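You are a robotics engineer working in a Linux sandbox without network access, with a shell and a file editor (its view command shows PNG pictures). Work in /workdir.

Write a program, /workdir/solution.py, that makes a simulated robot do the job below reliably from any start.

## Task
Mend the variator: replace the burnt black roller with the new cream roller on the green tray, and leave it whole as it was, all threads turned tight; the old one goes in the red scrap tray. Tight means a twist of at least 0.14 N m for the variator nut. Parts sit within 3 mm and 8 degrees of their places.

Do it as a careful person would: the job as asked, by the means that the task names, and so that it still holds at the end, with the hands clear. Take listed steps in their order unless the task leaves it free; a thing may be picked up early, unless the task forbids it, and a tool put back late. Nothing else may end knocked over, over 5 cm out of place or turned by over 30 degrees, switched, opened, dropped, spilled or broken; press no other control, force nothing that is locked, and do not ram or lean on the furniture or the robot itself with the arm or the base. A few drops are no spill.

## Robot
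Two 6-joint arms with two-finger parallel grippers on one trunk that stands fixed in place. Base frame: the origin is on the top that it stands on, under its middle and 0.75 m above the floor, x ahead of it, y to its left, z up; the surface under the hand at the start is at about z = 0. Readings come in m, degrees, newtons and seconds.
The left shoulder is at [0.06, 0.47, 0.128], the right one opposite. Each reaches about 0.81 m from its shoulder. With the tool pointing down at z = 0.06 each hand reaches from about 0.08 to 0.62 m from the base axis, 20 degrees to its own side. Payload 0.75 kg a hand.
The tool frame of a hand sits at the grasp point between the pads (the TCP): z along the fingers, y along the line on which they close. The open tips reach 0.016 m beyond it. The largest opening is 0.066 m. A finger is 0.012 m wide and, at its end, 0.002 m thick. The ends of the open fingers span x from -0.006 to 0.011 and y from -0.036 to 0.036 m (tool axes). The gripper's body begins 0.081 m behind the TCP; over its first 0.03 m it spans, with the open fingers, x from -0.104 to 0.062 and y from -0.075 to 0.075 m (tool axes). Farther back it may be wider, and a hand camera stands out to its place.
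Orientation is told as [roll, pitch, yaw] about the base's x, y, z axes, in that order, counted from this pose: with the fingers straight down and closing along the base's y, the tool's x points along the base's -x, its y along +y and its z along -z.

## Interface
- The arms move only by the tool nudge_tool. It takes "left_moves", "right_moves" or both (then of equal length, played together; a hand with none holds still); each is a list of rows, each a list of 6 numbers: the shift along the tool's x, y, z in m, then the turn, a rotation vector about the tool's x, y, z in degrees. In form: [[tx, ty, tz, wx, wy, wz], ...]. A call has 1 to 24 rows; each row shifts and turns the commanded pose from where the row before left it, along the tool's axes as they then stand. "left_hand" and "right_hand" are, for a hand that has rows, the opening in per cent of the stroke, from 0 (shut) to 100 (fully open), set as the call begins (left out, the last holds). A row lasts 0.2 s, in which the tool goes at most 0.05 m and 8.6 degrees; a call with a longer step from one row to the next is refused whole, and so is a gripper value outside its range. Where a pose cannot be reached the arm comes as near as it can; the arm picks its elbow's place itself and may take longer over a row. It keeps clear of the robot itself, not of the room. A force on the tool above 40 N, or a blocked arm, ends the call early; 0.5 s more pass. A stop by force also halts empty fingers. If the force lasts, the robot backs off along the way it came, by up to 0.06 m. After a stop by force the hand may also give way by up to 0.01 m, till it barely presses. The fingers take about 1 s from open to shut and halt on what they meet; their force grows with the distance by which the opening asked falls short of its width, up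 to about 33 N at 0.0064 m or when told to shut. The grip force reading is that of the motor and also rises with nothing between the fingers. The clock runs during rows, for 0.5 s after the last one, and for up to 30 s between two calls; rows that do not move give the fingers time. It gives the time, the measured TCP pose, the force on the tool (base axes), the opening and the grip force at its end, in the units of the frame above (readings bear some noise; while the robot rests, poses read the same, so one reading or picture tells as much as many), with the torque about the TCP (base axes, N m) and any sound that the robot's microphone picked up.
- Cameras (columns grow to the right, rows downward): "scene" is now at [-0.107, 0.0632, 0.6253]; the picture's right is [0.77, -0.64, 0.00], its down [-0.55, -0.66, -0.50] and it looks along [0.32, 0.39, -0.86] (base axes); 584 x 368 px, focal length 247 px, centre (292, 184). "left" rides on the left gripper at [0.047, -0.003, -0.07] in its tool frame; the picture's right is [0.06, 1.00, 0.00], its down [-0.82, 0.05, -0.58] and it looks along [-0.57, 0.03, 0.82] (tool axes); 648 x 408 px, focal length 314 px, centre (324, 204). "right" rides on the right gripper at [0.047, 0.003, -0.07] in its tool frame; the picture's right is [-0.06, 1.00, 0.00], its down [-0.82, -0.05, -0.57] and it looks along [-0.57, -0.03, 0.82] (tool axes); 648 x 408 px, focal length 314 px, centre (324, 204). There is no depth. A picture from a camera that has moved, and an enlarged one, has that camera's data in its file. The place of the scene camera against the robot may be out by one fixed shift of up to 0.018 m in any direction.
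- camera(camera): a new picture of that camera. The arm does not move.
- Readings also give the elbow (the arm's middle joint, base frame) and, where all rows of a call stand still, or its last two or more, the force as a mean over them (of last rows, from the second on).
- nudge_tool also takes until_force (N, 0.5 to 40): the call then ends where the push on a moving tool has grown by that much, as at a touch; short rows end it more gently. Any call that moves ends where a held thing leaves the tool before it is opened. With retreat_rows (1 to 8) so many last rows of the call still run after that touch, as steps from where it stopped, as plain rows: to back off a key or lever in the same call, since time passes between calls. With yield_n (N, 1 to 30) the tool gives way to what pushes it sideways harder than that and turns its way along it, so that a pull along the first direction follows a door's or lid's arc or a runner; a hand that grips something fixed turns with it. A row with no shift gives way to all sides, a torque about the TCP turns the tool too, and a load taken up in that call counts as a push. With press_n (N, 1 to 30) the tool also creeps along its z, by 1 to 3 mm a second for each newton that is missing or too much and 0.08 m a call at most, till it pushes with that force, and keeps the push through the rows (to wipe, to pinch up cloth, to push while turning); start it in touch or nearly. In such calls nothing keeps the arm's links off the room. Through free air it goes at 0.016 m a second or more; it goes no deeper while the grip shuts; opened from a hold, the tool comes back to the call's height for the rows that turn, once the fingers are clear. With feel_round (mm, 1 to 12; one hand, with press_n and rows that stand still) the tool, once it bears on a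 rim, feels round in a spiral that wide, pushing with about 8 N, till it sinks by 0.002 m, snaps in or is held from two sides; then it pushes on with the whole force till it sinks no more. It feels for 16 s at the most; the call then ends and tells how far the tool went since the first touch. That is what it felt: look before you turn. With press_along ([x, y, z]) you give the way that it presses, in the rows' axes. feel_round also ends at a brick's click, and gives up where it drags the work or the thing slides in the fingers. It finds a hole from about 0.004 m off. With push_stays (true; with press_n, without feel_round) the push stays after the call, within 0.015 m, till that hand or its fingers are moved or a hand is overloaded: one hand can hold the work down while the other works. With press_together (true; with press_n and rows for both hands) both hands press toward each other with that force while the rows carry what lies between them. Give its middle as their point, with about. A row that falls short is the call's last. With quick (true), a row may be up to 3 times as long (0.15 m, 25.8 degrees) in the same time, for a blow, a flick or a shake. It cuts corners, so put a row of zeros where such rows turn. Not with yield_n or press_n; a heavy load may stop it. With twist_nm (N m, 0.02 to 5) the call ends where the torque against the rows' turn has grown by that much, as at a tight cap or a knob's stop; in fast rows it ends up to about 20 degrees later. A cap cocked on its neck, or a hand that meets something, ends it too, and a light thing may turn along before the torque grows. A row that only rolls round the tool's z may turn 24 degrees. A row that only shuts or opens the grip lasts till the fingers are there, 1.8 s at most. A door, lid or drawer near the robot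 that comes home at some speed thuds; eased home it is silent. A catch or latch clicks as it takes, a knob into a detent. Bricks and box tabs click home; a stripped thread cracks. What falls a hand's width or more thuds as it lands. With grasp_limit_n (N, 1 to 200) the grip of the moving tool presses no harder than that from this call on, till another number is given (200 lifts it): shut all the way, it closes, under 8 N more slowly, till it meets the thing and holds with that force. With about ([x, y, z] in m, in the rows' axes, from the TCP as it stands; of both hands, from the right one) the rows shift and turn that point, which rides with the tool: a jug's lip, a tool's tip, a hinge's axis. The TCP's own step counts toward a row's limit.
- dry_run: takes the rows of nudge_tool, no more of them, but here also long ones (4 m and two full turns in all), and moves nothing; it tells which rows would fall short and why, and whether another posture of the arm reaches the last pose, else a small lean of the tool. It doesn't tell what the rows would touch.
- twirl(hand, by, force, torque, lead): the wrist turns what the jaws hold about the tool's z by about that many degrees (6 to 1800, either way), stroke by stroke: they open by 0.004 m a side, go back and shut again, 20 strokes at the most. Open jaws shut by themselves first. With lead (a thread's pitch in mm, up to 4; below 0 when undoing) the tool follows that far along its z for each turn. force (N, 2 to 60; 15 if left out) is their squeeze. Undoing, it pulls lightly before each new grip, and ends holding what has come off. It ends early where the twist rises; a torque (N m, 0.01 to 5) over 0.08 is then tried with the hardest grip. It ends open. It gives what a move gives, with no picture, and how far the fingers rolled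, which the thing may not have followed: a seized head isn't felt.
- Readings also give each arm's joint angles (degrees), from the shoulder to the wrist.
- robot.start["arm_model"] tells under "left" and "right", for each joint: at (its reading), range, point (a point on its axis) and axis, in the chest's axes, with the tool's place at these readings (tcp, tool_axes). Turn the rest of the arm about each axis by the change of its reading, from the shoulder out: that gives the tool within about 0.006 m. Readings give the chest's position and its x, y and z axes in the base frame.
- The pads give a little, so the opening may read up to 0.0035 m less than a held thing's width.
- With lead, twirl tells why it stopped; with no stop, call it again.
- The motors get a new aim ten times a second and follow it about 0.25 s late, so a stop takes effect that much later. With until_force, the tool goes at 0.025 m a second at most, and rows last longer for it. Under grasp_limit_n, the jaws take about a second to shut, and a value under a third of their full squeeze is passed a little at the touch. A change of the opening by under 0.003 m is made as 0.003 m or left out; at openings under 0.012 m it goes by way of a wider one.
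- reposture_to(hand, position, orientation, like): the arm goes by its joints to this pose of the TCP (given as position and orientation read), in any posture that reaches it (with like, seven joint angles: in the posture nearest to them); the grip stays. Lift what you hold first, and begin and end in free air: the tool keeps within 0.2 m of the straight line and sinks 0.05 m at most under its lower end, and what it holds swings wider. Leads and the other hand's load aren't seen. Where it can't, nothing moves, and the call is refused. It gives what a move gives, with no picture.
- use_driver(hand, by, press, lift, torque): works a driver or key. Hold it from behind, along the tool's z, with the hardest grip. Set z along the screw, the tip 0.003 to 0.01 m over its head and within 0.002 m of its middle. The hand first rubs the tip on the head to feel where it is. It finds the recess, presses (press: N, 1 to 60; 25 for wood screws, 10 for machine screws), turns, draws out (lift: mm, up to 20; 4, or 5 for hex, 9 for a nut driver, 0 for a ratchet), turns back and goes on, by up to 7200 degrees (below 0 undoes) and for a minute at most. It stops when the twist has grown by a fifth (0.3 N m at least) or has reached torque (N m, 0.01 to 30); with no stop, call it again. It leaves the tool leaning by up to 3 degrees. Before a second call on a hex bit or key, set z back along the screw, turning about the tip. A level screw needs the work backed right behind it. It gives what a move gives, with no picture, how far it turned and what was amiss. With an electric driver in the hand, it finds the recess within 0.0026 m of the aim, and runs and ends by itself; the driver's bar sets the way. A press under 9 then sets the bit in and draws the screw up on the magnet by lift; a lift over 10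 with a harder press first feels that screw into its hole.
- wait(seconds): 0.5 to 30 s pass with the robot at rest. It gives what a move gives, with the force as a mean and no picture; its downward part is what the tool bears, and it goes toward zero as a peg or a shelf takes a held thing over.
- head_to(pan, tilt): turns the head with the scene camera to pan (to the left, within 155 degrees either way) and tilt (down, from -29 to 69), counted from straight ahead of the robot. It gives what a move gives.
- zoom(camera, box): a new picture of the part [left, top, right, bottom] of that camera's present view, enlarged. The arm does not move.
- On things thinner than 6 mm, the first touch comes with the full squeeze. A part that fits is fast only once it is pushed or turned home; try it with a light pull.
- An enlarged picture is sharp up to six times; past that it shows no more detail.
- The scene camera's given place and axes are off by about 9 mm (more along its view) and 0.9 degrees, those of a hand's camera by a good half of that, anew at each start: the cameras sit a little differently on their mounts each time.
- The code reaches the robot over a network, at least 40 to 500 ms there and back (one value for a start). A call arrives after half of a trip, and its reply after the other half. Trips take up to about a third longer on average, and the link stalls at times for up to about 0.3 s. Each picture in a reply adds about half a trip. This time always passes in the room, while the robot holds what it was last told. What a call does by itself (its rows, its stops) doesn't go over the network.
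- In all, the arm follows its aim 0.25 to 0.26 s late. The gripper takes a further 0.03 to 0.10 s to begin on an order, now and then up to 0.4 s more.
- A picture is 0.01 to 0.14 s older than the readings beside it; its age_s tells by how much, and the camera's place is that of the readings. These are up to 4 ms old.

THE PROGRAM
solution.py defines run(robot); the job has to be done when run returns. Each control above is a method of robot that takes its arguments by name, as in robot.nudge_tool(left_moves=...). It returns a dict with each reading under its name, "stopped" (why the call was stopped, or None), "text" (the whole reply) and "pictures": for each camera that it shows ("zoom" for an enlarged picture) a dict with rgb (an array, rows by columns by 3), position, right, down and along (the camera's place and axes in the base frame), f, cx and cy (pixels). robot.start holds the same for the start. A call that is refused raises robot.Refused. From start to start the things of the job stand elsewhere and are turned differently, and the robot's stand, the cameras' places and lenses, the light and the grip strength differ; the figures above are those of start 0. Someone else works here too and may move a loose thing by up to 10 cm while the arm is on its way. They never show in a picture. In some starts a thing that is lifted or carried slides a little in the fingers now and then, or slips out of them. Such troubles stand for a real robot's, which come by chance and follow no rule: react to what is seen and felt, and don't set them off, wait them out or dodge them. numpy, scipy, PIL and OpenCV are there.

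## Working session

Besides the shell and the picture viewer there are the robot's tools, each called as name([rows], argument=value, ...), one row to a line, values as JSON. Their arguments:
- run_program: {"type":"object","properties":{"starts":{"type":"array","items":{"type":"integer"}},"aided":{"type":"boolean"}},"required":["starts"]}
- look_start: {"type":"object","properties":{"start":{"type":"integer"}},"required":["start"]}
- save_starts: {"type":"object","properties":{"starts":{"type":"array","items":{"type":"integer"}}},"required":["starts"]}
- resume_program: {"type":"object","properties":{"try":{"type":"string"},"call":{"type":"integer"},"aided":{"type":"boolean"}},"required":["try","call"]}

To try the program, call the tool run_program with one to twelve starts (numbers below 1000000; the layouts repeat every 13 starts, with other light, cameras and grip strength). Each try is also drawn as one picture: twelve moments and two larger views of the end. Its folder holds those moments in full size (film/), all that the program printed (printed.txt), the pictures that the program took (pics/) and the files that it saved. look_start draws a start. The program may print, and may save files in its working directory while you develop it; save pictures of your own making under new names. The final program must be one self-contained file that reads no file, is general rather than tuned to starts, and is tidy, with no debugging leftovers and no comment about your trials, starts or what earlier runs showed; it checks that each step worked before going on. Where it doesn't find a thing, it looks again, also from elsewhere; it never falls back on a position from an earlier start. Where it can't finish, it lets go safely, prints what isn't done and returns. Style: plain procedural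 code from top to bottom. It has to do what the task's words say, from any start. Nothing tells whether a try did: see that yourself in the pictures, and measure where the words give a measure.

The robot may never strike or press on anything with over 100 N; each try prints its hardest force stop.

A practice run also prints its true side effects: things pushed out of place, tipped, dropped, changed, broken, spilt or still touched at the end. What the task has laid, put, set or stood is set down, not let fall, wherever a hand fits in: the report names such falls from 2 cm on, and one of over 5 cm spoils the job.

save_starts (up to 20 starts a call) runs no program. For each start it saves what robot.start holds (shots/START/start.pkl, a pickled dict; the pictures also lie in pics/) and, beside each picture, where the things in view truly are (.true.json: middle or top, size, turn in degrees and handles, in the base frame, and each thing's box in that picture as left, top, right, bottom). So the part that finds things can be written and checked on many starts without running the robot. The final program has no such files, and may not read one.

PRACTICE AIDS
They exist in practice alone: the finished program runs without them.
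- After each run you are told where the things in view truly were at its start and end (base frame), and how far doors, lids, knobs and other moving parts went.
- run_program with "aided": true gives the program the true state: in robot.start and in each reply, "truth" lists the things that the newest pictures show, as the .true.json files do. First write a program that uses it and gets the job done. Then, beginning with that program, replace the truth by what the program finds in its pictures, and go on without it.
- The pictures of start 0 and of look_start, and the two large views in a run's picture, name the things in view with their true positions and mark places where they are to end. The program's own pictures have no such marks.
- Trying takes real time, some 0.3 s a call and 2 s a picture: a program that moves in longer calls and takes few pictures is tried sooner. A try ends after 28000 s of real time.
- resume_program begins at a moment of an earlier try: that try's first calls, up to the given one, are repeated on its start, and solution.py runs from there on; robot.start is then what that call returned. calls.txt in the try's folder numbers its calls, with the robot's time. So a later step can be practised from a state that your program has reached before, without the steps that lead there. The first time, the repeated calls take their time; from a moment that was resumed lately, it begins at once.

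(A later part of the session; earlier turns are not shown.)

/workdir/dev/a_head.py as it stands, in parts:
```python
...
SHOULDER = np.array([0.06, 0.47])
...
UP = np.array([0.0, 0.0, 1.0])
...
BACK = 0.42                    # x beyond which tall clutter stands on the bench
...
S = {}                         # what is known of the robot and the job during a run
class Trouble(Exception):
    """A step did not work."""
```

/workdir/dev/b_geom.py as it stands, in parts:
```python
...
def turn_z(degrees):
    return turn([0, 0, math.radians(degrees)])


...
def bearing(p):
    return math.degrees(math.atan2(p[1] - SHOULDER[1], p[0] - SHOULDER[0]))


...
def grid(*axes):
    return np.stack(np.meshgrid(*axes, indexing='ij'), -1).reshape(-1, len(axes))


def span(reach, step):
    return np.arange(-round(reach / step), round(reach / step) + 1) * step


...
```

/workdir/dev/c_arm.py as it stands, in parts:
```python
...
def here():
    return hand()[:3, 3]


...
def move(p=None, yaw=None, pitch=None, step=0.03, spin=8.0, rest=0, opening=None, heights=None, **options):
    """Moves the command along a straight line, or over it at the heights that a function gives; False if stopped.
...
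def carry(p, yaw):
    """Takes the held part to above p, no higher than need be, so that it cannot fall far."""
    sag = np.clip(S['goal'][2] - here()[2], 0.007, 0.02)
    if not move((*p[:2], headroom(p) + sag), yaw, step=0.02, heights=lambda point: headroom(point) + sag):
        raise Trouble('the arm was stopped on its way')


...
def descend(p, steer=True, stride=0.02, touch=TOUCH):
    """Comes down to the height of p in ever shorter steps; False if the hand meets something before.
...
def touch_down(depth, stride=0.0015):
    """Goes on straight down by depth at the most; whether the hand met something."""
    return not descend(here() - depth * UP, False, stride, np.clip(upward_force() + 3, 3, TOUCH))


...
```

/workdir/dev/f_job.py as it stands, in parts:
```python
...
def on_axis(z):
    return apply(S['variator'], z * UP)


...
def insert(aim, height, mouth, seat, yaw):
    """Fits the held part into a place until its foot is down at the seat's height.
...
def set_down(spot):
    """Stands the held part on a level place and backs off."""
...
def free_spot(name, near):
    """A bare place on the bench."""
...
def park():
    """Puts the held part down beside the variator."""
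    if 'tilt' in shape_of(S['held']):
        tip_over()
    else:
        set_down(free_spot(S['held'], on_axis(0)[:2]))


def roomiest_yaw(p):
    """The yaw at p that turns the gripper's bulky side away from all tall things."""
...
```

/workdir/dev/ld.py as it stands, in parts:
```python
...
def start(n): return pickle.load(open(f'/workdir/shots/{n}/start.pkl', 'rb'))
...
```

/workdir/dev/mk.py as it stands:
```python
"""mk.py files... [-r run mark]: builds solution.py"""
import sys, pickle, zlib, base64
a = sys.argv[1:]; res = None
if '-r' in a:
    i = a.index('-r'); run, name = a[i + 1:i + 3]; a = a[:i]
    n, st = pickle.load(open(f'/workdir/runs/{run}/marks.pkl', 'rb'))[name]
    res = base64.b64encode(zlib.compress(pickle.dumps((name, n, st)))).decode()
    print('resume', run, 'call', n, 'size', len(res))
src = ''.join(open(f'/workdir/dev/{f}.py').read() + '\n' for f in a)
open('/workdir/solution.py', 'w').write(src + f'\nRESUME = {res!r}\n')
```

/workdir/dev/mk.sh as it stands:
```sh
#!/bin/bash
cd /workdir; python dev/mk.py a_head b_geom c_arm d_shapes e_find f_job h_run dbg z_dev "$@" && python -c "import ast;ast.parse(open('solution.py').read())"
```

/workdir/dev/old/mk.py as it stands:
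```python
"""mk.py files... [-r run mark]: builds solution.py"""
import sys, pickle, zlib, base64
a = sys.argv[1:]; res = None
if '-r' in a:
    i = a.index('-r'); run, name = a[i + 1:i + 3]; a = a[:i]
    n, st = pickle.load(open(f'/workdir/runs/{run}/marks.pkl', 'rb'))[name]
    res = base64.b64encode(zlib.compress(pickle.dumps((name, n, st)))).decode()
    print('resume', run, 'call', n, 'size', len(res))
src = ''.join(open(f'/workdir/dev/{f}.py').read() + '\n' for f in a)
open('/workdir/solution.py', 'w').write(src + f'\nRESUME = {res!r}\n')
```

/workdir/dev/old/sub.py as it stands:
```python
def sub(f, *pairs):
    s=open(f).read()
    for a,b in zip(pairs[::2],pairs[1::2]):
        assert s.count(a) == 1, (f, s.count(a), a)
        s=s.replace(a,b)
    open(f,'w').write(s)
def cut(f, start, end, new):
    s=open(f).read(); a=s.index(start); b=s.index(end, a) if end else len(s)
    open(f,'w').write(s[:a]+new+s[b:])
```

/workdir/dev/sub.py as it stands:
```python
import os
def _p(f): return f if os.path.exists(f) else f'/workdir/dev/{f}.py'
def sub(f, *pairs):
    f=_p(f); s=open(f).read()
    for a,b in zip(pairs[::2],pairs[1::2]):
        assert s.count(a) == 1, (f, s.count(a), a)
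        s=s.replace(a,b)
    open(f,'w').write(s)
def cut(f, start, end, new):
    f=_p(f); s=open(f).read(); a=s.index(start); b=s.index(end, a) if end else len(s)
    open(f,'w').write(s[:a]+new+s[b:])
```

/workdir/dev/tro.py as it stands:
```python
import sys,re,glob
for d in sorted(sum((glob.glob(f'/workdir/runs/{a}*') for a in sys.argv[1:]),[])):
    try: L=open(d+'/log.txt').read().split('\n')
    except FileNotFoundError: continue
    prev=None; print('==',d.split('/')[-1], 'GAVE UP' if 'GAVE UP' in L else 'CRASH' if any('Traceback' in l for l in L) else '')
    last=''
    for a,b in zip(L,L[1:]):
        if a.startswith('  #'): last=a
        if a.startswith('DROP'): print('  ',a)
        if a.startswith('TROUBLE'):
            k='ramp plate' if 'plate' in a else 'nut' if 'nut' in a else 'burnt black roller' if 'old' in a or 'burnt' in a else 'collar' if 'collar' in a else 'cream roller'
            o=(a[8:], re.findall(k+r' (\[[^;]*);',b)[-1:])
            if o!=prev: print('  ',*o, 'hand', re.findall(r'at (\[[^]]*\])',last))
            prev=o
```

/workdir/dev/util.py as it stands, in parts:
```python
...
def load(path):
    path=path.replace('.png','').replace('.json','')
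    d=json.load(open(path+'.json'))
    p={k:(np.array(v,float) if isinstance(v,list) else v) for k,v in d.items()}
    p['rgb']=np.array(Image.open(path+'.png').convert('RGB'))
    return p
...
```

```bash
cd /workdir && python dev/tro.py 047; dev/L 047_start94 260 | grep -v CANDIDATE | grep -v "^PIC" | grep -v "^FIT.*q 0.[0-2]" | sed 's/cream roller[^;]*; //g' | head -90
```

```text
== 047_start94 GAVE UP
   put on the ramp plate it found no way there; nothing moved ['[247.0, 398.0, 14.0] 127.0 4'] hand ['[244.4, 405.3, 27.9]']
   put on the ramp plate it found no way there; nothing moved ['[247.0, 399.0, 15.0] 127.0 4'] hand ['[244.6, 406.0, 28.3]']
   put on the ramp plate it found no way there; nothing moved ['[248.0, 400.0, 15.0] 127.0 3'] hand ['[244.5, 406.7, 28.3]']
   put on the ramp plate it found no way there; nothing moved ['[248.0, 401.0, 15.0] 127.0 4'] hand ['[244.9, 407.5, 28.6]']
   put on the ramp plate it found no way there; nothing moved ['[248.0, 400.0, 14.0] 127.0 3'] hand ['[245.3, 406.7, 27.6]']
   put on the ramp plate it found no way there; nothing moved ['[248.0, 399.0, 14.0] 127.0 3'] hand ['[244.7, 406.2, 28.0]']
   put on the ramp plate it found no way there; nothing moved ['[247.0, 400.0, 15.0] 127.0 3'] hand ['[243.9, 406.6, 28.8]']
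AFRESH
MARK put on the ramp plate 366
AFRESH
#368 t=449.1 at [159.2,282.2,119.9] sl [1.3,-1.1,1.1] y20.7/0.2 l0.2 F [0.5,-0.4,0.3] Tz 0.0 w 0.0079 0.1
#369 t=450.6 at [158.1,284.2,133.8] sl [2.4,-3.1,7.2] y20.7/0.1 l1.2 F [-0.2,0.1,-1.7] Tz -0.01 w 0.0079 0.1
#370 t=452.8 at [158.4,284.5,134.9] sl [2.1,-3.4,6.1] y-122.0/0.1 l1.2 F [-1.3,0.7,-1.6] Tz 0.01 w 0.0079 0.0
#371 t=454.3 at [155.2,284.1,172.3] sl [1.7,-2.9,7.7] y-152.8/0.5 l1.7 F [0.6,0.6,-2.5] Tz 0.01 w 0.0658 0.0
FIT plate [142.7,296.9,40.3] off [-3.3,-1.4,-3.8] y121.8 l0.4 q 0.73
FIT plate [140.6,292.3,28.2] off [6.6,-3.0,12.1] y113.9 l2.4 q 0.30
MATCH plate plate steepest [142.6,297.2,40.3] y122 margin 0.23
#391 t=486.8 at [144.0,296.6,172.7] sl [-1.4,0.6,2.1] y-229.5/0.6 l0.5 F [1.3,-2.0,1.4] Tz 0.01 w 0.0658 0.1
FIT plate [141.3,296.7,40.1] off [-1.3,-0.5,-0.2] y121.7 l0.4 q 0.75
FOUND plate plate steepest [141.4,297.0,40.1] y122 margin 0.25
TRUTH pulley [159.0,274.0,45.0] -101.0 0; ramp pla
#393 t=488.8 at [141.2,298.3,154.5] sl [0.2,-1.3,0.3] y-229.8/0.3 l0.4 F [-0.1,-0.6,1.9] Tz 0.04 w 0.0398 0.0
FIT plate [141.8,296.9,40.2] off [0.4,-0.0,0.1] y121.6 l0.2 q 0.79
#395 t=490.8 at [136.6,304.5,145.5] sl [-0.2,-1.1,1.2] y-229.8/0.0 l17.2 F [1.5,-1.5,1.6] Tz -0.03 w 0.0398 0.2
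FIT plate [144.3,299.9,37.4] off [2.5,2.8,-2.8] y122.4 l1.0 q 0.76
#397 t=492.6 at [136.8,306.5,113.2] sl [1.4,-0.8,-1.4] y-228.9/-0.2 l17.9 F [-0.9,-0.3,2.4] Tz 0.0 w 0.0398 0.1
FIT plate [143.7,299.7,37.2] off [0.1,0.2,-0.2] y124.1 l0.2 q 0.75
#399 t=494.0 at [137.5,306.0,103.2] sl [1.7,-0.7,-1.1] y-228.9/-0.2 l17.9 F [-0.5,-0.3,1.8] Tz 0.02 w 0.0398 0.1
#400 t=494.8 at [138.0,305.1,98.6] sl [1.8,0.1,-1.3] y-228.9/-0.2 l17.9 F [0.0,-0.5,1.9] Tz 0.0 w 0.0398 0.0
#401 t=495.6 at [139.2,306.3,96.0] sl [0.9,-0.5,-1.2] y-228.9/-0.0 l17.9 F [-0.4,0.3,1.7] Tz 0.04 w 0.0398 0.1
#402 t=496.5 at [138.9,306.2,94.0] sl [0.7,-0.7,-1.2] y-228.9/-0.0 l17.9 F [0.6,0.2,1.9] Tz 0.01 w 0.0398 0.0
#403 t=498.5 at [139.0,306.3,93.9] sl [0.6,-0.8,-1.1] y-228.9/-0.1 l17.9 F [0.1,-0.8,4.3] Tz 0.01 w 0.0273 33.1
TRUTH pulley [159.0,274.0,45.0] -101.0 0; cream rol
#404 t=500.6 at [137.3,310.2,117.4] sl [2.3,-4.7,7.7] y-228.9/-0.2 l16.6 F [-0.1,-0.6,-4.6] Tz 0.01 w 0.0273 32.8
#405 t=501.8 at [137.5,309.8,119.6] sl [2.1,-4.3,5.5] y-228.9/0.2 l0.7 F [-2.0,1.5,-4.5] Tz 0.01 w 0.0273 33.4
#407 t=509.3 at [244.5,406.3,95.5] sl [1.5,-0.3,1.3] y0.0/-0.6 l0.3 F [-0.1,-0.8,-0.3] Tz -0.03 w 0.0273 33.5
#408 t=510.8 at [244.1,407.0,94.9] sl [1.9,-1.0,1.9] y0.0/0.4 l23.8 F [1.9,-1.1,-1.1] Tz 0.02 w 0.0273 32.6
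#409 t=512.4 at [244.1,406.3,74.8] sl [1.9,-0.3,1.1] y0.0/0.4 l24.4 F [0.9,0.2,-0.7] Tz 0.04 w 0.0273 32.9
#410 t=513.9 at [245.8,406.3,57.6] sl [1.4,-0.5,0.9] y0.0/0.1 l24.5 F [0.6,-1.1,0.1] Tz 0.05 w 0.0273 32.9
#411 t=515.0 at [245.8,406.7,48.7] sl [1.6,-1.1,1.0] y0.0/0.3 l24.4 F [0.1,0.5,-0.2] Tz 0.0 w 0.0273 33.4
#412 t=516.0 at [245.6,407.0,44.4] sl [1.9,-1.8,0.9] y0.0/0.3 l24.4 F [0.5,-0.3,0.1] Tz 0.01 w 0.0273 33.2
#413 t=516.9 at [246.6,406.2,42.3] sl [1.2,-1.7,0.8] y0.0/0.2 l24.5 F [0.7,0.2,0.8] Tz 0.07 w 0.0273 32.9
#414 t=517.7 at [246.2,406.4,40.5] sl [1.2,-2.0,0.6] y0.0/0.2 l24.5 F [0.2,-0.4,-0.4] Tz 0.06 w 0.0273 33.1
#415 t=518.6 at [246.1,406.3,38.7] sl [1.3,-1.9,0.9] y0.0/0.3 l24.4 F [0.2,0.2,0.6] Tz 0.0 w 0.0273 33.3
#416 t=519.6 at [245.0,406.5,36.6] sl [2.4,-2.1,1.5] y0.0/0.3 l24.4 F [1.0,-0.4,0.4] Tz 0.11 w 0.0273 32.8
#417 t=520.4 at [245.6,405.4,35.6] sl [1.8,-1.0,1.0] y0.0/0.1 l24.5 F [0.8,0.2,0.7] Tz 0.03 w 0.0273 33.3
#418 t=521.4 at [244.8,406.0,33.4] sl [2.6,-1.6,1.7] y0.0/0.2 l24.5 F [-0.2,0.4,-0.7] Tz 0.03 w 0.0273 32.9
#419 t=522.3 at [245.1,405.0,32.1] sl [2.3,-0.6,1.5] y0.0/0.2 l24.4 F [-0.4,0.3,-0.8] Tz 0.04 w 0.0273 32.9
#420 t=523.1 at [245.7,404.5,31.4] sl [1.7,-0.1,0.7] y0.0/0.0 l24.5 F [0.0,-0.7,0.2] Tz 0.03 w 0.0273 32.8
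#421 t=524.0 at [245.9,404.2,29.4] sl [1.5,0.2,1.2] y0.0/-0.1 l24.5 F [0.4,-0.8,0.1] Tz 0.04 w 0.0273 33.0
#422 t=524.8 at [245.7,404.3,29.2] sl [1.7,0.1,-0.1] y0.0/0.0 l24.5 F [0.3,-0.3,0.2] Tz 0.02 w 0.0273 32.7
#423 t=525.7 at [245.6,404.4,29.1] sl [1.8,-0.0,-1.5] y0.0/-0.1 l24.5 F [-1.5,-1.3,-0.7] Tz -0.01 w 0.0273 32.8
#424 t=526.5 at [245.5,404.5,29.0] sl [1.9,-0.1,-2.9] y0.0/-0.1 l24.4 F [-0.1,0.3,-0.6] Tz 0.03 w 0.0273 33.3
#425 t=527.4 at [245.4,404.7,28.8] sl [2.0,-0.3,-4.2] y0.0/-0.1 l24.4 F [-1.0,-1.0,-0.1] Tz 0.04 w 0.0273 32.9
#426 t=528.2 at [245.3,404.7,28.7] sl [2.1,-0.3,-5.6] y0.0/-0.1 l24.4 F [-0.3,-0.1,0.5] Tz 0.01 w 0.0273 33.4
#427 t=529.0 at [245.2,404.8,28.6] sl [2.2,-0.4,-7.0] y0.0/-0.1 l24.4 F [0.8,-0.3,-0.1] Tz 0.05 w 0.0273 33.2
#428 t=529.9 at [245.1,404.9,28.5] sl [2.3,-0.5,-8.4] y0.0/-0.1 l24.4 F [-0.8,-0.1,-0.4] Tz 0.07 w 0.0273 32.9
#429 t=530.7 at [245.1,404.9,28.5] sl [2.3,-0.5,-9.9] y0.0/-0.1 l24.4 F [0.5,0.0,-1.1] Tz -0.01 w 0.0273 33.1
#430 t=531.6 at [245.0,405.0,28.4] sl [2.4,-0.6,-11.3] y0.0/-0.1 l24.4 F [0.1,-0.3,-0.3] Tz 0.03 w 0.0273 32.9
#431 t=532.4 at [244.9,405.0,28.3] sl [2.5,-0.6,-12.7] y0.0/-0.1 l24.4 F [-0.8,0.2,-1.0] Tz 0.02 w 0.0273 32.3
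#432 t=533.3 at [244.7,405.1,28.3] sl [2.7,-0.7,-14.2] y0.0/-0.1 l24.3 F [-1.1,0.5,-0.2] Tz 0.03 w 0.0273 33.3
#433 t=534.1 at [244.7,405.1,28.3] sl [2.7,-0.7,-15.7] y0.0/-0.1 l24.3 F [-1.2,0.5,-1.0] Tz 0.05 w 0.0273 33.1
#434 t=534.9 at [244.6,405.1,28.2] sl [2.8,-0.7,-17.1] y0.0/-0.1 l24.3 F [0.1,0.2,-0.6] Tz 0.01 w 0.0273 33.1
#435 t=535.8 at [244.6,405.2,28.1] sl [2.8,-0.8,-18.5] y0.0/-0.1 l24.3 F [-0.4,-0.2,-1.0] Tz 0.01 w 0.0273 33.6
#436 t=536.6 at [244.5,405.2,28.1] sl [2.9,-0.8,-20.0] y0.0/-0.1 l24.3 F [0.2,0.2,-1.1] Tz 0.06 w 0.0273 33.1
#437 t=537.5 at [244.5,405.2,28.0] sl [2.9,-0.8,-21.4] y0.0/-0.1 l24.3 F [0.2,0.7,-0.6] Tz 0.0 w 0.0273 33.1
#438 t=538.3 at [244.4,405.3,28.0] sl [3.0,-0.9,-22.9] y0.0/-0.1 l24.3 F [0.4,0.0,-1.2] Tz 0.02 w 0.0273 32.9
#439 t=539.1 at [244.4,405.3,28.0] sl [3.0,-0.9,-24.4] y0.0/-0.1 l24.3 F [-0.2,0.0,-1.4] Tz 0.05 w 0.0273 33.0
#440 t=540.0 at [244.4,405.3,27.9] sl [3.0,-0.9,-25.8] y0.0/-0.1 l24.3 F [-0.5,0.6,-0.8] Tz 0.01 w 0.0273 33.3
TROUBLE put on the ramp plate it found no way there; nothing moved
TRUTH pulley [159.0,274.0,45.0] -101.0 0; cream rol
MARK put on the ramp plate!0 443
#444 t=545.8 at [244.6,406.3,134.8] sl [-0.2,-1.0,6.2] y0.0/-0.2 l23.5 F [0.1,-0.9,-4.0] Tz -0.03 w 0.0273 32.7
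#445 t=547.2 at [243.6,405.3,138.0] sl [0.8,0.0,3.0] y0.0/0.1 l0.9 F [-1.9,0.6,-2.6] Tz 0.04 w 0.0273 32.7
#446 t=549.3 at [329.0,452.7,290.0] sl [-0.9,0.9,5.3] y-0.0/0.1 l1.3 F [-3.3,0.4,-4.7] Tz 0.03 w 0.0273 33.3
TRAY green 0.87 [196.0,130.0,4.0]
TRAY red 0.67 [340.0,158.0,4.0]
STAND 0.17 [157.0,289.0,0.0]
#448 t=553.5 at [250.1,407.1,95.3] sl [-4.1,-1.1,1.5] y0.0/0.1 l0.3 F [2.9,-0.5,-2.4] Tz 0.0 w 0.0271 32.8
#449 t=555.0 at [247.2,404.8,95.1] sl [-1.2,1.2,1.7] y0.0/0.2 l23.9 F [2.1,-0.7,-0.8] Tz 0.03 w 0.0271 33.4
#450 t=556.6 at [247.1,405.7,76.4] sl [-1.1,0.3,-0.3] y0.0/0.1 l24.4 F [-0.2,-0.5,1.4] Tz -0.02 w 0.0271 33.0
#451 t=558.0 at [246.9,406.2,59.0] sl [-1.6,-0.0,-1.1] y0.0/0.0 l24.5 F [0.6,-0.2,0.4] Tz 0.06 w 0.0271 33.7
#452 t=559.1 at [246.0,406.2,48.9] sl [-1.3,-0.1,-0.5] y0.0/-0.2 l24.5 F [0.6,-0.1,0.5] Tz 0.06 w 0.0271 33.4
#453 t=559.9 at [245.9,406.8,43.8] sl [-1.2,-0.9,0.1] y0.0/0.0 l24.5 F [-0.5,-0.2,0.4] Tz 0.05 w 0.0271 33.3
#454 t=560.8 at [246.5,406.3,42.7] sl [-1.7,-0.9,-0.8] y0.0/0.3 l24.6 F [0.1,-0.1,-0.3] Tz 0.05 w 0.0271 33.3
#455 t=561.6 at [246.4,405.7,40.8] sl [-2.0,-0.5,-0.9] y0.0/0.2 l24.6 F [0.4,0.8,0.4] Tz 0.05 w 0.0271 33.2
#456 t=562.5 at [245.8,405.9,39.8] sl [-1.6,-0.5,-0.7] y0.0/0.1 l24.5 F [-0.4,0.4,0.1] Tz 0.02 w 0.0271 32.6
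#457 t=563.3 at [245.6,405.8,37.8] sl [-1.4,-0.4,-0.2] y0.0/0.2 l24.5 F [0.6,0.7,0.5] Tz 0.05 w 0.0271 32.8
#458 t=564.1 at [245.3,405.4,36.6] sl [-1.1,0.0,-0.5] y0.0/0.2 l24.5 F [0.5,0.8,0.1] Tz 0.09 w 0.0271 32.9
#459 t=565.0 at [245.8,404.8,34.9] sl [-1.6,0.6,-0.3] y0.0/-0.1 l24.6 F [0.2,-0.4,1.0] Tz 0.04 w 0.0271 33.1
#460 t=565.8 at [245.7,405.2,33.6] sl [-1.5,0.2,-0.5] y0.0/-0.2 l24.6 F [0.4,-0.8,-0.9] Tz 0.03 w 0.0271 32.8
#461 t=566.7 at [245.4,405.1,32.4] sl [-1.2,0.3,-0.8] y0.0/-0.2 l24.6 F [1.0,-0.1,0.2] Tz 0.03 w 0.0271 33.1
#462 t=567.6 at [246.1,405.0,30.2] sl [-1.9,0.4,-0.1] y0.0/0.1 l24.6 F [0.7,-0.9,0.5] Tz 0.06 w 0.0271 33.5
#463 t=568.5 at [245.8,405.1,30.0] sl [-1.6,0.3,-1.4] y0.0/0.1 l24.5 F [1.8,-0.7,-0.3] Tz 0.02 w 0.0271 33.6
#464 t=569.3 at [245.6,405.2,29.9] sl [-1.4,0.2,-2.8] y0.0/0.1 l24.5 F [1.8,0.4,-0.7] Tz 0.04 w 0.0271 33.2
#465 t=570.1 at [245.5,405.2,29.7] sl [-1.3,0.2,-4.1] y0.0/0.1 l24.5 F [1.1,-0.4,-1.4] Tz 0.02 w 0.0271 33.2
#466 t=571.1 at [245.4,405.2,29.6] sl [-1.2,0.2,-5.5] y0.0/0.1 l24.5 F [0.2,-0.1,-0.5] Tz 0.0 w 0.0271 33.3
```

```bash
cd /workdir && cat > /tmp/ed.py <<'EOF'
import sys; sys.path.insert(0,'/workdir/dev')
from sub import sub, cut
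cut('f_job', 'def roomiest_yaw(p):', 'def yaw_on_variator', '''def roomiest_yaw(p, side=1):
    """The yaw at p that turns the gripper's bulky side (1) or its camera (-1) away from all tall things."""
    yaws, box = bearing(p) + span(135, 45), side * grid([0.06, 0.14], [-0.075, 0.075], [0])
    corners = np.array([p + box @ turn_z(yaw).T for yaw in yaws])[..., :2]
    things = [(SHOULDER, 0.1), (on_axis(0)[:2], 0.06), (np.zeros(2), 0.03)]
    room = [np.linalg.norm(corners - centre, axis=2) - radius for centre, radius in things] + [BACK - corners[..., 0]]
    return yaws[np.min(room, (0, 2)).argmax()]


''')
sub('f_job', """    carry(spot, 0)
    move(pitch=-shape['tilt'])
    if descend(spot + 0.04 * UP) and not touch_down(0.035):
        raise Trouble(f'nothing was felt under the {name}')
""", """    carry(spot, roomiest_yaw(spot, -1) if name == 'plate' else 0)
    S['taken'].append(spot[:2])
    move(pitch=-shape['tilt'])
    if descend(spot + 0.04 * UP) and not touch_down(0.035):
        raise Trouble(f'nothing was felt under the {name}')
    S['taken'].pop()
""")
sub('h_run', """    for step in (draw_back, lambda: S['held'] and park(), draw_back, back_off):
""", """    for step in (draw_back, lambda: S['held'] and set_down(free_spot(S['held'], here()[:2])), draw_back, back_off):
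""")
EOF
python /tmp/ed.py; python - <<'EOF'
import pickle,glob
s=pickle.load(open(sorted(glob.glob('/workdir/shots/*/start.pkl'))[0],'rb'))
for j in s['arm_model']['left']['joints'] if 'joints' in s['arm_model']['left'] else [s['arm_model']['left']]: print(j)
EOF
dev/mk.sh -r 045_start94 'put on the ramp plate!1'
```

```text
{'at': [23.05, -17.5, 0.0, 94.48, -0.02, 103.72, 22.93], 'range': [[-175.0, 175.0], [-104.0, 70.0], [0.0, 0.0], [2.0, 178.0], [-175.0, 175.0], [-105.0, 126.0], [-175.0, 175.0]], 'point': [[0.06, 0.47, -0.048], [0.06, 0.47, 0.0], [0.06, 0.47, 0.0], [0.0293, 0.4831, 0.3041], [0.2086, 0.4068, 0.3491], [0.2982, 0.3686, 0.3716], [0.297, 0.3691, 0.2669]], 'axis': [[0.0, 0.0, -1.0], [0.3916, 0.9201, 0.0], [0.0, 0.0, 0.0], [0.3916, 0.9201, 0.0], [-0.8965, 0.3815, -0.2252], [0.3915, 0.9202, 0.0003], [0.0112, -0.0051, 0.9999]], 'slides': [False, False, False, False, False, False, False], 'tcp': [0.2961, 0.3696, 0.1719], 'tool_axes': [[-0.9999, 0.0012, 0.0104], [0.0013, 1.0, 0.0051], [-0.0104, 0.0051, -0.9999]]}
resume 045_start94 call 365 size 138824
```

resume_program(try="045_start94", call=365, aided=true)

```text
start 94: the program ran to its end; ended at 881 s after 316 calls; force stops 0; side effects: none; picture: runs/048_start94/film.png
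truly, at the start (base frame, m): variator pulley on its stand middle [0.159, 0.274, 0.045], turned -101.0 degrees; cream roller middle [0.204, 0.113, 0.014], turned -159.0 degrees; ramp plate middle [0.159, 0.274, 0.057], turned -101.0 degrees; variator nut middle [0.159, 0.274, 0.08], turned -101.0 degrees; scrap top [0.337, 0.14, 0.004], turned -101.0 degrees; clutch pressure plate middle [0.49, -0.328, 0.017], turned -80.0 degrees; cardboard scrap middle [0.53, -0.541, 0.001], turned -90.0 degrees; blue flat screwdriver middle [0.545, -0.361, 0.009], turned 93.0 degrees; worn brake shoe middle [0.475, -0.31, 0.013], turned 38.0 degrees; green wire middle [0.461, 0.581, 0.078]; emery stick middle [0.394, -0.27, 0.003], turned 8.0 degrees; gear lever middle [0.629, -0.365, 0.026], turned -88.0 degrees; primary gear middle [0.666, -0.446, 0.059], turned -12.0 degrees; starter motor middle [0.661, -0.363, 0.036], turned -117.0 degrees; clutch plate middle [0.618, -0.29, 0.039], turned -72.0 degrees; float bowl middle [0.425, -0.187, 0.018], turned -120.0 degrees
truly, at the end (base frame, m): variator pulley on its stand middle [0.159, 0.275, 0.045], turned -101.0 degrees; ramp plate middle [0.159, 0.275, 0.057], turned -102.0 degrees; spacer collar middle [0.159, 0.275, 0.069], turned -99.0 degrees; variator nut middle [0.159, 0.275, 0.08], turned 131.0 degrees; burnt black roller middle [0.328, 0.136, 0.014], turned 3.0 degrees; scrap top [0.337, 0.14, 0.004], turned -101.0 degrees; clutch pressure plate middle [0.49, -0.328, 0.017], turned -80.0 degrees; cardboard scrap middle [0.53, -0.541, 0.001], turned -90.0 degrees; blue flat screwdriver middle [0.545, -0.361, 0.009], turned 93.0 degrees; worn brake shoe middle [0.475, -0.31, 0.013], turned 38.0 degrees; green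 wire middle [0.461, 0.581, 0.078]; emery stick middle [0.394, -0.27, 0.003], turned 8.0 degrees; gear lever middle [0.629, -0.365, 0.026], turned -88.0 degrees; primary gear middle [0.666, -0.446, 0.059], turned -12.0 degrees; starter motor middle [0.661, -0.363, 0.036], turned -117.0 degrees; clutch plate middle [0.618, -0.29, 0.039], turned -72.0 degrees
truly, parts that move: choke lever turns from 0 (shut) to 45 (open) degrees: -0 at the start, -0 to -0 on the way, -0 at the end
DONE
```

```bash
cd /workdir && dev/mk.sh -r 045_start92 'put on the ramp plate!0'
```

```text
resume 045_start92 call 338 size 138848
```

resume_program(try="045_start92", call=338, aided=true)

```text
start 92: the program ran to its end; ended at 887 s after 336 calls; force stops 0; side effects: none; picture: runs/049_start92/film.png
truly, at the start (base frame, m): variator pulley on its stand middle [0.305, 0.31, 0.045], turned -86.0 degrees; cream roller middle [0.207, 0.102, 0.014], turned 156.0 degrees; ramp plate middle [0.305, 0.31, 0.057], turned -86.0 degrees; spacer collar middle [0.305, 0.31, 0.069], turned -86.0 degrees; variator nut middle [0.305, 0.31, 0.08], turned -86.0 degrees; scrap top [0.359, 0.154, 0.004], turned -173.0 degrees; clutch pressure plate middle [0.49, -0.328, 0.017], turned -80.0 degrees; cardboard scrap middle [0.53, -0.541, 0.001], turned -90.0 degrees; blue flat screwdriver middle [0.545, -0.361, 0.009], turned 93.0 degrees; worn brake shoe middle [0.475, -0.31, 0.013], turned 38.0 degrees; emery stick middle [0.394, -0.27, 0.003], turned 8.0 degrees; green wire middle [0.461, 0.581, 0.078]; gear lever middle [0.629, -0.365, 0.026], turned -88.0 degrees; primary gear middle [0.666, -0.446, 0.059], turned -12.0 degrees; steel brake shoe middle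 [0.517, 0.22, 0.051], turned 45.0 degrees; red scrap tray middle [0.359, 0.154, 0.009], turned -173.0 degrees
truly, at the end (base frame, m): variator pulley on its stand middle [0.305, 0.311, 0.045], turned -86.0 degrees; cream roller middle [0.308, 0.275, 0.04], turned -86.0 degrees; cream roller middle [0.337, 0.295, 0.04], turned -26.0 degrees; cream roller middle [0.334, 0.33, 0.04], turned 34.0 degrees; ramp plate middle [0.304, 0.311, 0.057], turned -86.0 degrees; spacer collar middle [0.304, 0.311, 0.069], turned -91.0 degrees; variator nut middle [0.305, 0.311, 0.08], turned 153.0 degrees; burnt black roller middle [0.352, 0.154, 0.014], turned -2.0 degrees; scrap top [0.359, 0.154, 0.004], turned -173.0 degrees; clutch pressure plate middle [0.49, -0.328, 0.017], turned -80.0 degrees; cardboard scrap middle [0.53, -0.541, 0.001], turned -90.0 degrees; blue flat screwdriver middle [0.545, -0.361, 0.009], turned 93.0 degrees; worn brake shoe middle [0.475, -0.31, 0.013], turned 38.0 degrees; emery stick middle [0.394, -0.27, 0.003], turned 8.0 degrees; green wire middle [0.461, 0.581, 0.078]; gear lever middle [0.629, -0.365, 0.026], turned -88.0 degrees
truly, parts that move: choke lever turns from 0 (shut) to 45 (open) degrees: -0 at the start, -0 to -0 on the way, -0 at the end; fuel tap lever turns from 0 (shut) to 90 (open) degrees: 0 at the start, 0 to 0 on the way, 0 at the end
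Could not put on the ramp plate yet: the plate slipped out of the fingers
DONE
```

```bash
cd /workdir && python dev/tro.py 049; dev/mk.sh -r 045_start85 'take off the nut!1'
```

```text
== 049_start92 
   put on the ramp plate the plate slipped out of the fingers ['[78.0, 185.0, 7.0] -55.0 0'] hand ['[110.9, 215.1, 62.7]']
resume 045_start85 call 134 size 197132
```

resume_program(try="045_start85", call=134, aided=true)

```text
start 85: the program ran to its end; ended at 1166 s after 652 calls; force stops 0; side effects: none; picture: runs/050_start85/film.png
truly, at the start (base frame, m): variator pulley on its stand middle [0.3, 0.346, 0.045], turned -86.0 degrees; cream roller middle [0.225, 0.081, 0.014], turned -166.0 degrees; ramp plate middle [0.3, 0.346, 0.057], turned -86.0 degrees; spacer collar middle [0.3, 0.346, 0.069], turned -86.0 degrees; variator nut middle [0.3, 0.346, 0.08], turned -86.0 degrees; scrap top [0.363, 0.151, 0.004], turned -88.0 degrees; clutch pressure plate middle [0.49, -0.328, 0.017], turned -80.0 degrees; cardboard scrap middle [0.53, -0.541, 0.001], turned -90.0 degrees; blue flat screwdriver middle [0.545, -0.361, 0.009], turned 93.0 degrees; worn brake shoe middle [0.475, -0.31, 0.013], turned 38.0 degrees; emery stick middle [0.394, -0.27, 0.003], turned 8.0 degrees; green wire middle [0.461, 0.581, 0.078]; gear lever middle [0.629, -0.365, 0.026], turned -88.0 degrees; primary gear middle [0.666, -0.446, 0.059], turned -12.0 degrees; starter motor middle [0.661, -0.363, 0.036], turned -117.0 degrees; clutch plate middle [0.618, -0.29, 0.039], turned -72.0 degrees
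truly, at the end (base frame, m): variator pulley on its stand middle [0.299, 0.346, 0.045], turned -86.0 degrees; cream roller middle [0.302, 0.31, 0.04], turned -87.0 degrees; cream roller middle [0.331, 0.33, 0.04], turned -27.0 degrees; ramp plate middle [0.299, 0.346, 0.057], turned -86.0 degrees; variator nut middle [0.299, 0.346, 0.08], turned 168.0 degrees; burnt black roller middle [0.356, 0.154, 0.014], turned 0.0 degrees; scrap top [0.363, 0.151, 0.004], turned -88.0 degrees; clutch pressure plate middle [0.49, -0.328, 0.017], turned -80.0 degrees; cardboard scrap middle [0.53, -0.541, 0.001], turned -90.0 degrees; blue flat screwdriver middle [0.545, -0.361, 0.009], turned 93.0 degrees; worn brake shoe middle [0.475, -0.31, 0.013], turned 38.0 degrees; emery stick middle [0.394, -0.27, 0.003], turned 8.0 degrees; green wire middle [0.461, 0.581, 0.078]; gear lever middle [0.629, -0.365, 0.026], turned -88.0 degrees; primary gear middle [0.666, -0.446, 0.059], turned -12.0 degrees; starter motor middle [0.661, -0.363, 0.036], turned -117.0 degrees
truly, parts that move: fuel tap lever turns from 0 (shut) to 90 (open) degrees: 0 at the start, 0 to 0 on the way, 0 at the end
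DONE
```

```bash
cd /workdir && dev/L 050_start85 200 "" | grep -E "FOUND|MARK|TROUBLE" | head -20; dev/mk.sh -r 045_start87 'take off the nut!0'
```

```text
MARK take off the nut 135
FOUND nut nut on its side [-32.8,299.0,-3.6] y-94 margin -0.36
FOUND nut nut on its side [78.5,303.8,0.4] y-89 margin -0.35
FOUND nut nut on its side [54.5,302.2,0.3] y-85 margin -0.35
FOUND nut nut upside down [208.5,318.0,3.8] y-0 margin 0.19
FOUND nut nut upside down [76.0,199.2,3.1] y0 margin 0.12
FOUND nut nut on its side [65.6,194.5,-1.7] y7 margin 0.06
FOUND nut nut [55.5,197.0,-0.3] y5 margin 0.25
MARK take off the collar 444
MARK take off the ramp plate 471
MARK put the burnt roller in the scrap tray 497
MARK fit the new roller 535
MARK put on the ramp plate 577
MARK put on the collar 621
MARK screw on the nut 656
MARK check the scrap tray 777
MARK back off 783
resume 045_start87 call 105 size 180488
```

resume_program(try="045_start87", call=105, aided=true)

```text
start 87: the program ran to its end; ended at 950 s after 521 calls; force stops 0; side effects: none; picture: runs/051_start87/film.png
truly, at the start (base frame, m): variator pulley on its stand middle [0.283, 0.322, 0.045], turned -55.0 degrees; cream roller middle [0.231, 0.112, 0.014], turned -166.0 degrees; ramp plate middle [0.283, 0.322, 0.057], turned -55.0 degrees; variator nut middle [0.283, 0.322, 0.08], turned -55.0 degrees; scrap top [0.354, 0.161, 0.004], turned -90.0 degrees; clutch pressure plate middle [0.49, -0.328, 0.017], turned -80.0 degrees; cardboard scrap middle [0.53, -0.541, 0.001], turned -90.0 degrees; blue flat screwdriver middle [0.545, -0.361, 0.009], turned 93.0 degrees; worn brake shoe middle [0.475, -0.31, 0.013], turned 38.0 degrees; emery stick middle [0.394, -0.27, 0.003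], turned 8.0 degrees; gear lever middle [0.629, -0.365, 0.026], turned -88.0 degrees; primary gear middle [0.666, -0.446, 0.059], turned -12.0 degrees; starter motor middle [0.661, -0.363, 0.036], turned -117.0 degrees; clutch plate middle [0.618, -0.29, 0.039], turned -72.0 degrees; float bowl middle [0.425, -0.187, 0.018], turned -120.0 degrees; finned cylinder middle [0.688, -0.445, 0.022], turned 105.0 degrees
truly, at the end (base frame, m): variator pulley on its stand middle [0.283, 0.322, 0.045], turned -55.0 degrees; cream roller middle [0.304, 0.293, 0.04], turned -55.0 degrees; cream roller middle [0.319, 0.326, 0.04], turned 5.0 degrees; ramp plate middle [0.284, 0.323, 0.057], turned -54.0 degrees; spacer collar middle [0.283, 0.323, 0.069], turned -56.0 degrees; variator nut middle [0.283, 0.322, 0.08], turned -68.0 degrees; burnt black roller middle [0.347, 0.161, 0.014], turned 5.0 degrees; scrap top [0.354, 0.161, 0.004], turned -90.0 degrees; clutch pressure plate middle [0.49, -0.328, 0.017], turned -80.0 degrees; cardboard scrap middle [0.53, -0.541, 0.001], turned -90.0 degrees; blue flat screwdriver middle [0.545, -0.361, 0.009], turned 93.0 degrees; worn brake shoe middle [0.475, -0.31, 0.013], turned 38.0 degrees; emery stick middle [0.394, -0.27, 0.003], turned 8.0 degrees; gear lever middle [0.629, -0.365, 0.026], turned -88.0 degrees; primary gear middle [0.666, -0.446, 0.059], turned -12.0 degrees; starter motor middle [0.661, -0.363, 0.036], turned -117.0 degrees
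truly, parts that move: choke lever turns from 0 (shut) to 45 (open) degrees: -0 at the start, -0 to -0 on the way, -0 at the end; fuel tap lever turns from 0 (shut) to 90 (open) degrees: 0 at the start, 0 to 0 on the way, 0 at the end
DONE
```

```bash
cd /workdir && dev/L 051_start87 200 "" | grep -E "FOUND|MARK|TROUBLE" | head -20; dev/mk.sh -r 045_start88 'take off the nut!0'
```

```text
MARK take off the nut 106
FOUND nut nut upside down [262.7,355.0,54.6] y0 margin 0.21
FOUND nut nut upside down [69.2,203.5,2.4] y0 margin 0.18
FOUND nut nut on its side [56.8,199.7,-2.7] y2 margin 0.05
FOUND nut nut [44.9,203.2,-1.8] y0 margin 0.25
MARK take off the collar 293
MARK take off the ramp plate 319
MARK put the burnt roller in the scrap tray 344
MARK fit the new roller 382
MARK put on the ramp plate 423
MARK put on the collar 466
MARK screw on the nut 501
MARK check the scrap tray 617
MARK back off 623
resume 045_start88 call 107 size 235168
```

resume_program(try="045_start88", call=107, aided=true)

```text
start 88: the program ran to its end; ended at 625 s after 307 calls; force stops 1, the hardest at 47 N; side effects: none; picture: runs/052_start88/film.png
truly, at the start (base frame, m): variator pulley on its stand middle [0.18, 0.317, 0.045], turned -77.0 degrees; cream roller middle [0.208, 0.111, 0.014], turned -165.0 degrees; ramp plate middle [0.18, 0.317, 0.057], turned -77.0 degrees; variator nut middle [0.18, 0.317, 0.08], turned -77.0 degrees; scrap top [0.325, 0.141, 0.004], turned 177.0 degrees; clutch pressure plate middle [0.49, -0.328, 0.017], turned -80.0 degrees; cardboard scrap middle [0.53, -0.541, 0.001], turned -90.0 degrees; blue flat screwdriver middle [0.545, -0.361, 0.009], turned 93.0 degrees; worn brake shoe middle [0.475, -0.31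, 0.013], turned 38.0 degrees; emery stick middle [0.394, -0.27, 0.003], turned 8.0 degrees; gear lever middle [0.629, -0.365, 0.026], turned -88.0 degrees; primary gear middle [0.666, -0.446, 0.059], turned -12.0 degrees; starter motor middle [0.661, -0.363, 0.036], turned -117.0 degrees; green wire middle [0.461, 0.581, 0.078]; clutch plate middle [0.618, -0.29, 0.039], turned -72.0 degrees; float bowl middle [0.425, -0.187, 0.018], turned -120.0 degrees
truly, at the end (base frame, m): variator pulley on its stand middle [0.176, 0.322, 0.045], turned -82.0 degrees; cream roller middle [0.208, 0.111, 0.014], turned -165.0 degrees; ramp plate middle [0.176, 0.322, 0.057], turned -82.0 degrees; spacer collar middle [0.176, 0.322, 0.069], turned -75.0 degrees; variator nut middle [0.014, 0.188, 0.007], turned -13.0 degrees; scrap top [0.325, 0.141, 0.004], turned 177.0 degrees; clutch pressure plate middle [0.49, -0.328, 0.017], turned -80.0 degrees; cardboard scrap middle [0.53, -0.541, 0.001], turned -90.0 degrees; blue flat screwdriver middle [0.545, -0.361, 0.009], turned 93.0 degrees; worn brake shoe middle [0.475, -0.31, 0.013], turned 38.0 degrees; emery stick middle [0.394, -0.27, 0.003], turned 8.0 degrees; gear lever middle [0.629, -0.365, 0.026], turned -88.0 degrees; primary gear middle [0.666, -0.446, 0.059], turned -12.0 degrees; green wire middle [0.461, 0.581, 0.078]; starter motor middle [0.661, -0.363, 0.036], turned -117.0 degrees; clutch plate middle [0.618, -0.29, 0.039], turned -72.0 degrees
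truly, parts that move: choke lever turns from 0 (shut) to 45 (open) degrees: -0 at the start, -0 to -0 on the way, -0 at the end
Could not take off the nut yet: something is above the nut
Could not take off the nut yet: something is above the nut
Could not take off the nut yet: something is above the nut
Could not take off the nut yet: something is above the nut
Could not take off the nut yet: something is above the nut
Could not take off the nut yet: something is above the nut
Could not take off the nut yet: the nut slipped out of the fingers
GAVE UP
```

```bash
cd /workdir && python dev/tro.py 052; dev/L 052_start88 240 | grep -v CANDIDATE | grep -v "^PIC" | grep -v "^FIT.*q 0.[0-2]" | sed 's/cream roller[^;]*; //g' | head -70
```

```text
== 052_start88 GAVE UP
   take off the nut something is above the nut ['[215.0, 248.0, 7.0] 110.0 180'] hand ['[215.0, 246.2, 39.6]']
   take off the nut the nut slipped out of the fingers ['[14.0, 188.0, 7.0] -13.0 180'] hand ['[33.7, 197.9, 55.4]']
AFRESH
MARK take off the nut 108
AFRESH
#110 t=187.0 at [258.0,222.7,63.3] sl [2.0,-2.7,3.7] y-51.3/-0.2 l0.8 F [-1.8,0.6,0.8] Tz 0.01 w 0.0079 0.0
#111 t=190.9 at [257.7,222.4,130.1] sl [2.3,-2.4,10.9] y-51.3/-0.2 l1.7 F [1.0,-0.8,-2.2] Tz 0.0 w 0.0079 0.0
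#112 t=192.5 at [257.9,222.3,131.6] sl [2.1,-2.3,9.4] y-111.3/0.6 l1.7 F [-0.3,-0.4,-1.4] Tz -0.02 w 0.0079 0.0
#113 t=194.1 at [256.1,224.7,170.0] sl [2.4,-1.3,10.0] y-141.2/0.2 l1.6 F [0.2,0.4,-1.7] Tz -0.03 w 0.066 0.0
FIT nut [208.6,109.3,1.7] off [2.5,2.6,1.7] y13.2 l3.5 q 0.37
FIT nut [213.8,247.6,-1.1] off [-0.3,0.9,-1.1] y0.0 l1.2 q 0.71
FIT nut [209.7,107.9,-4.3] off [-2.4,-4.8,-4.3] y-74.0 l2.6 q 0.30
FIT nut [277.9,124.3,2.1] off [-0.2,-4.4,2.1] y178.4 l3.1 q 0.45
MATCH nut nut upside down [213.9,247.5,-1.1] y0 margin 0.21
#127 t=211.4 at [212.9,249.3,139.9] sl [1.0,-1.8,5.1] y-90.0/0.1 l1.4 F [2.8,-2.5,0.1] Tz 0.01 w 0.066 0.0
FIT nut [214.9,249.5,1.1] off [1.0,2.1,2.2] y-0.0 l3.2 q 0.62
FOUND nut nut upside down [214.7,249.0,1.1] y-0 margin 0.11
TRUTH pulley [180.0,317.0,45.0] -77.0 0; ramp plate [180.0,317.0,57.0] -77.0 0; spacer collar [180.0,317.0,69.0] -77.0 0; nut [215.0,249.0,7.0] 110.0 180;
#129 t=213.5 at [213.4,250.6,75.7] sl [1.3,-1.6,-0.7] y-90.0/0.1 l0.3 F [0.0,0.2,1.7] Tz -0.05 w 0.0379 0.0
FIT nut [214.4,248.8,0.4] off [-0.3,-0.2,-0.7] y-0.0 l0.4 q 0.56
#131 t=215.8 at [214.5,247.8,54.9] sl [0.2,1.2,20.1] y-90.0/-0.7 l1.0 F [-1.8,1.4,0.3] Tz -0.05 w 0.0379 0.0 stops so far: 1,the hardest at 47 N stopped in row 3 (left hand): the force on the tool passed its limit at 47 N (the readings are 
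AFRESH
#132 t=216.9 at [213.0,248.9,52.9] sl [1.5,-1.1,2.0] y-90.7/0.3 l0.1 F [-0.4,-0.7,-1.0] Tz 0.03 w 0.0379 0.1 stops so far: 1,the hardest at 47 N
FIT nut [214.6,248.2,0.4] off [0.2,-0.5,-0.0] y-0.0 l0.5 q 0.51
#134 t=219.2 at [215.0,246.2,39.6] sl [-0.5,1.6,-1.5] y-90.7/0.3 l0.2 F [0.5,-1.6,5.2] Tz 0.05 w 0.0379 0.0 stops so far: 1,the hardest at 47 N
TROUBLE take off the nut something is above the nut
TRUTH pulley [180.0,317.0,45.0] -77.0 0; ramp plate [180.0,318.0,57.0] -77.0 0; spacer collar [181.0,317.0,69.0] -73.0 0; nut [215.0,248.0,7.0] 110.0 180;
MARK take off the nut!0 136
#137 t=222.5 at [216.2,246.1,39.9] sl [-1.7,1.7,-1.8] y-90.7/0.5 l0.3 F [0.0,0.4,-0.1] Tz 0.01 w 0.0459 0.0 stops so far: 1,the hardest at 47 N
#138 t=227.5 at [211.9,250.0,131.5] sl [2.6,-2.2,9.5] y-90.7/-0.1 l1.7 F [0.6,0.4,-3.0] Tz 0.02 w 0.046 0.0 stops so far: 1,the hardest at 47 N
#139 t=229.7 at [211.9,252.3,171.2] sl [2.8,-3.3,8.8] y-145.0/0.5 l1.4 F [0.8,-0.1,-2.0] Tz 0.03 w 0.066 0.1 stops so far: 1,the hardest at 47 N
FIT nut [185.0,313.9,75.7] off [2.9,-0.7,2.2] y7.9 l1.3 q 0.33
FIT nut [214.7,247.7,0.3] off [0.8,1.4,0.3] y0.0 l2.7 q 0.69
FIT nut [254.9,124.5,-0.2] off [1.0,0.2,-0.2] y13.0 l1.2 q 0.35
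FIT nut [280.1,122.9,-5.3] off [2.2,-5.4,-5.3] y175.6 l1.3 q 0.31
MATCH nut nut upside down [214.8,247.2,0.2] y0 margin 0.19
#153 t=247.6 at [214.4,249.3,145.0] sl [0.4,-2.1,-0.0] y-90.0/-0.1 l0.2 F [-1.0,-0.3,1.3] Tz 0.02 w 0.066 0.1 stops so far: 1,the hardest at 47 N
FIT nut [214.6,249.2,3.5] off [-0.2,2.0,3.3] y0.0 l2.6 q 0.70
FOUND nut nut upside down [214.8,248.8,3.5] y0 margin 0.20
TRUTH pulley [179.0,318.0,45.0] -78.0 0; ramp plate [179.0,318.0,57.0] -78.0 0; spacer collar [180.0,318.0,69.0] -73.0 0; nut [215.0,248.0,7.0] 110.0 180;
#155 t=249.8 at [214.3,249.7,76.2] sl [0.5,-0.9,-1.2] y-90.0/-0.1 l0.1 F [0.5,0.1,0.6] Tz -0.02 w 0.0379 0.1 stops so far: 1,the hardest at 47 N
FIT nut [214.7,248.0,0.2] off [-0.2,-0.8,-3.3] y0.0 l0.5 q 0.57
#157 t=251.9 at [214.8,247.8,41.7] sl [-0.2,0.1,-2.5] y-90.0/0.2 l0.4 F [0.2,-1.8,3.8] Tz 0.06 w 0.0379 0.3 stops so far: 1,the hardest at 47 N
FIT nut [214.4,248.2,-0.1] off [-0.2,0.2,-0.4] y0.0 l0.5 q 0.49
#159 t=254.2 at [213.5,246.0,34.3] sl [1.1,1.9,4.9] y-90.0/0.5 l0.5 F [0.4,-2.8,-2.8] Tz 0.05 w 0.0378 0.0 stops so far: 1,the hardest at 47 N stopped in row 3 UF
AFRESH
#160 t=255.3 at [213.5,245.9,33.8] sl [0.0,0.1,0.5] y-89.5/0.5 l0.2 F [0.5,-0.8,2.8] Tz 0.05 w 0.0378 0.0 stops so far: 1,the hardest at 47 N
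TROUBLE take off the nut something is above the nut
TRUTH pulley [179.0,318.0,45.0] -78.0 0; ramp plate [179.0,318.0,57.0] -78.0 0; spacer collar [180.0,318.0,69.0] -73.0 0; nut [215.0,248.0,7.0] 110.0 180;
MARK take off the nut!1 162
#163 t=258.1 at [213.7,245.7,33.9] sl [-0.2,0.3,0.4] y-89.5/0.5 l0.2 F [1.5,-1.8,1.9] Tz 0.09 w 0.0456 0.1 stops so far: 1,the hardest at 47 N
#164 t=263.4 at [210.2,248.1,130.7] sl [3.3,-2.1,10.3] y-89.5/-0.0 l1.7 F [0.8,-1.0,-2.5] Tz -0.01 w 0.0457 0.1 stops so far: 1,the hardest at 47 N
#165 t=265.7 at [212.8,250.9,169.8] sl [2.0,-2.1,10.2] y-145.0/0.5 l1.6 F [1.2,-0.4,-2.1] Tz 0.0 w 0.0658 0.0 stops so far: 1,the hardest at 47 N
FIT nut [185.1,313.9,76.5] off [3.0,-0.7,3.0] y6.3 l2.0 q 0.33
FIT nut [214.6,247.7,0.2] off [-0.2,0.8,0.2] y0.0 l2.7 q 0.69
FIT nut [280.6,122.0,-7.9] off [1.8,-2.9,-7.9] y175.9 l1.4 q 0.32
FIT nut [254.8,126.8,1.0] off [2.0,-0.1,1.0] y13.0 l3.5 q 0.51
MATCH nut nut upside down [214.8,247.2,0.2] y0 margin 0.19
#179 t=283.4 at [213.6,249.1,143.6] sl [1.2,-1.9,1.4] y-90.0/0.1 l0.4 F [0.1,-0.6,1.4] Tz -0.01 w 0.0658 0.1 stops so far: 1,the hardest at 47 N
FIT nut [214.6,249.3,3.5] off [-0.1,2.1,3.3] y0.0 l2.6 q 0.70
FOUND nut nut upside down [214.8,248.9,3.5] y0 margin 0.20
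TRUTH pulley [179.0,318.0,45.0] -78.0 0; ramp plate [179.0,319.0,57.0] -78.0 0; spacer collar [179.0,319.0,69.0] -73.0 0; nut [215.0,248.0,7.0] 110.0 180;
#181 t=285.5 at [214.1,250.7,75.2] sl [0.7,-1.8,-0.2] y-90.0/0.1 l0.4 F [-0.2,-0.3,1.6] Tz -0.01 w 0.0378 0.0 stops so far: 1,the hardest at 47 N
FIT nut [214.9,248.0,0.5] off [0.1,-0.9,-3.1] y0.0 l0.5 q 0.59
#183 t=287.7 at [215.4,247.9,41.1] sl [-0.5,0.1,-1.7] y-90.0/0.3 l0.2 F [0.5,-2.0,5.8] Tz 0.1 w 0.0378 0.1 stops so far: 1,the hardest at 47 N
FIT nut [214.6,248.1,0.3] off [-0.2,0.1,-0.1] y0.0 l0.7 q 0.52
#185 t=289.6 at [214.7,245.3,31.0] sl [-0.4,2.8,-1.4] y-90.0/0.6 l0.5 F [0.6,-3.8,5.1] Tz 0.07 w 0.0376 0.0 stops so far: 1,the hardest at 47 N
TROUBLE take off the nut something is above the nut
TRUTH pulley [179.0,318.0,45.0] -78.0 0; ramp plate [179.0,318.0,57.0] -78.0 0; spacer collar [179.0,318.0,69.0] -73.0 0; nut [215.0,248.0,7.0] 110.0 180;
MARK take off the nut!2 187
#188 t=293.0 at [215.2,245.0,31.1] sl [-0.9,3.1,-1.5] y-90.0/0.7 l0.6 F [-1.6,0.6,-0.9] Tz -0.01 w 0.0457 0.1 stops so far: 1,the hardest at 47 N
#189 t=298.4 at [210.1,251.0,130.6] sl [4.2,-2.9,10.4] y-90.0/-0.0 l1.6 F [-0.4,-0.6,-2.4] Tz -0.01 w 0.0457 0.2 stops so far: 1,the hardest at 47 N
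```

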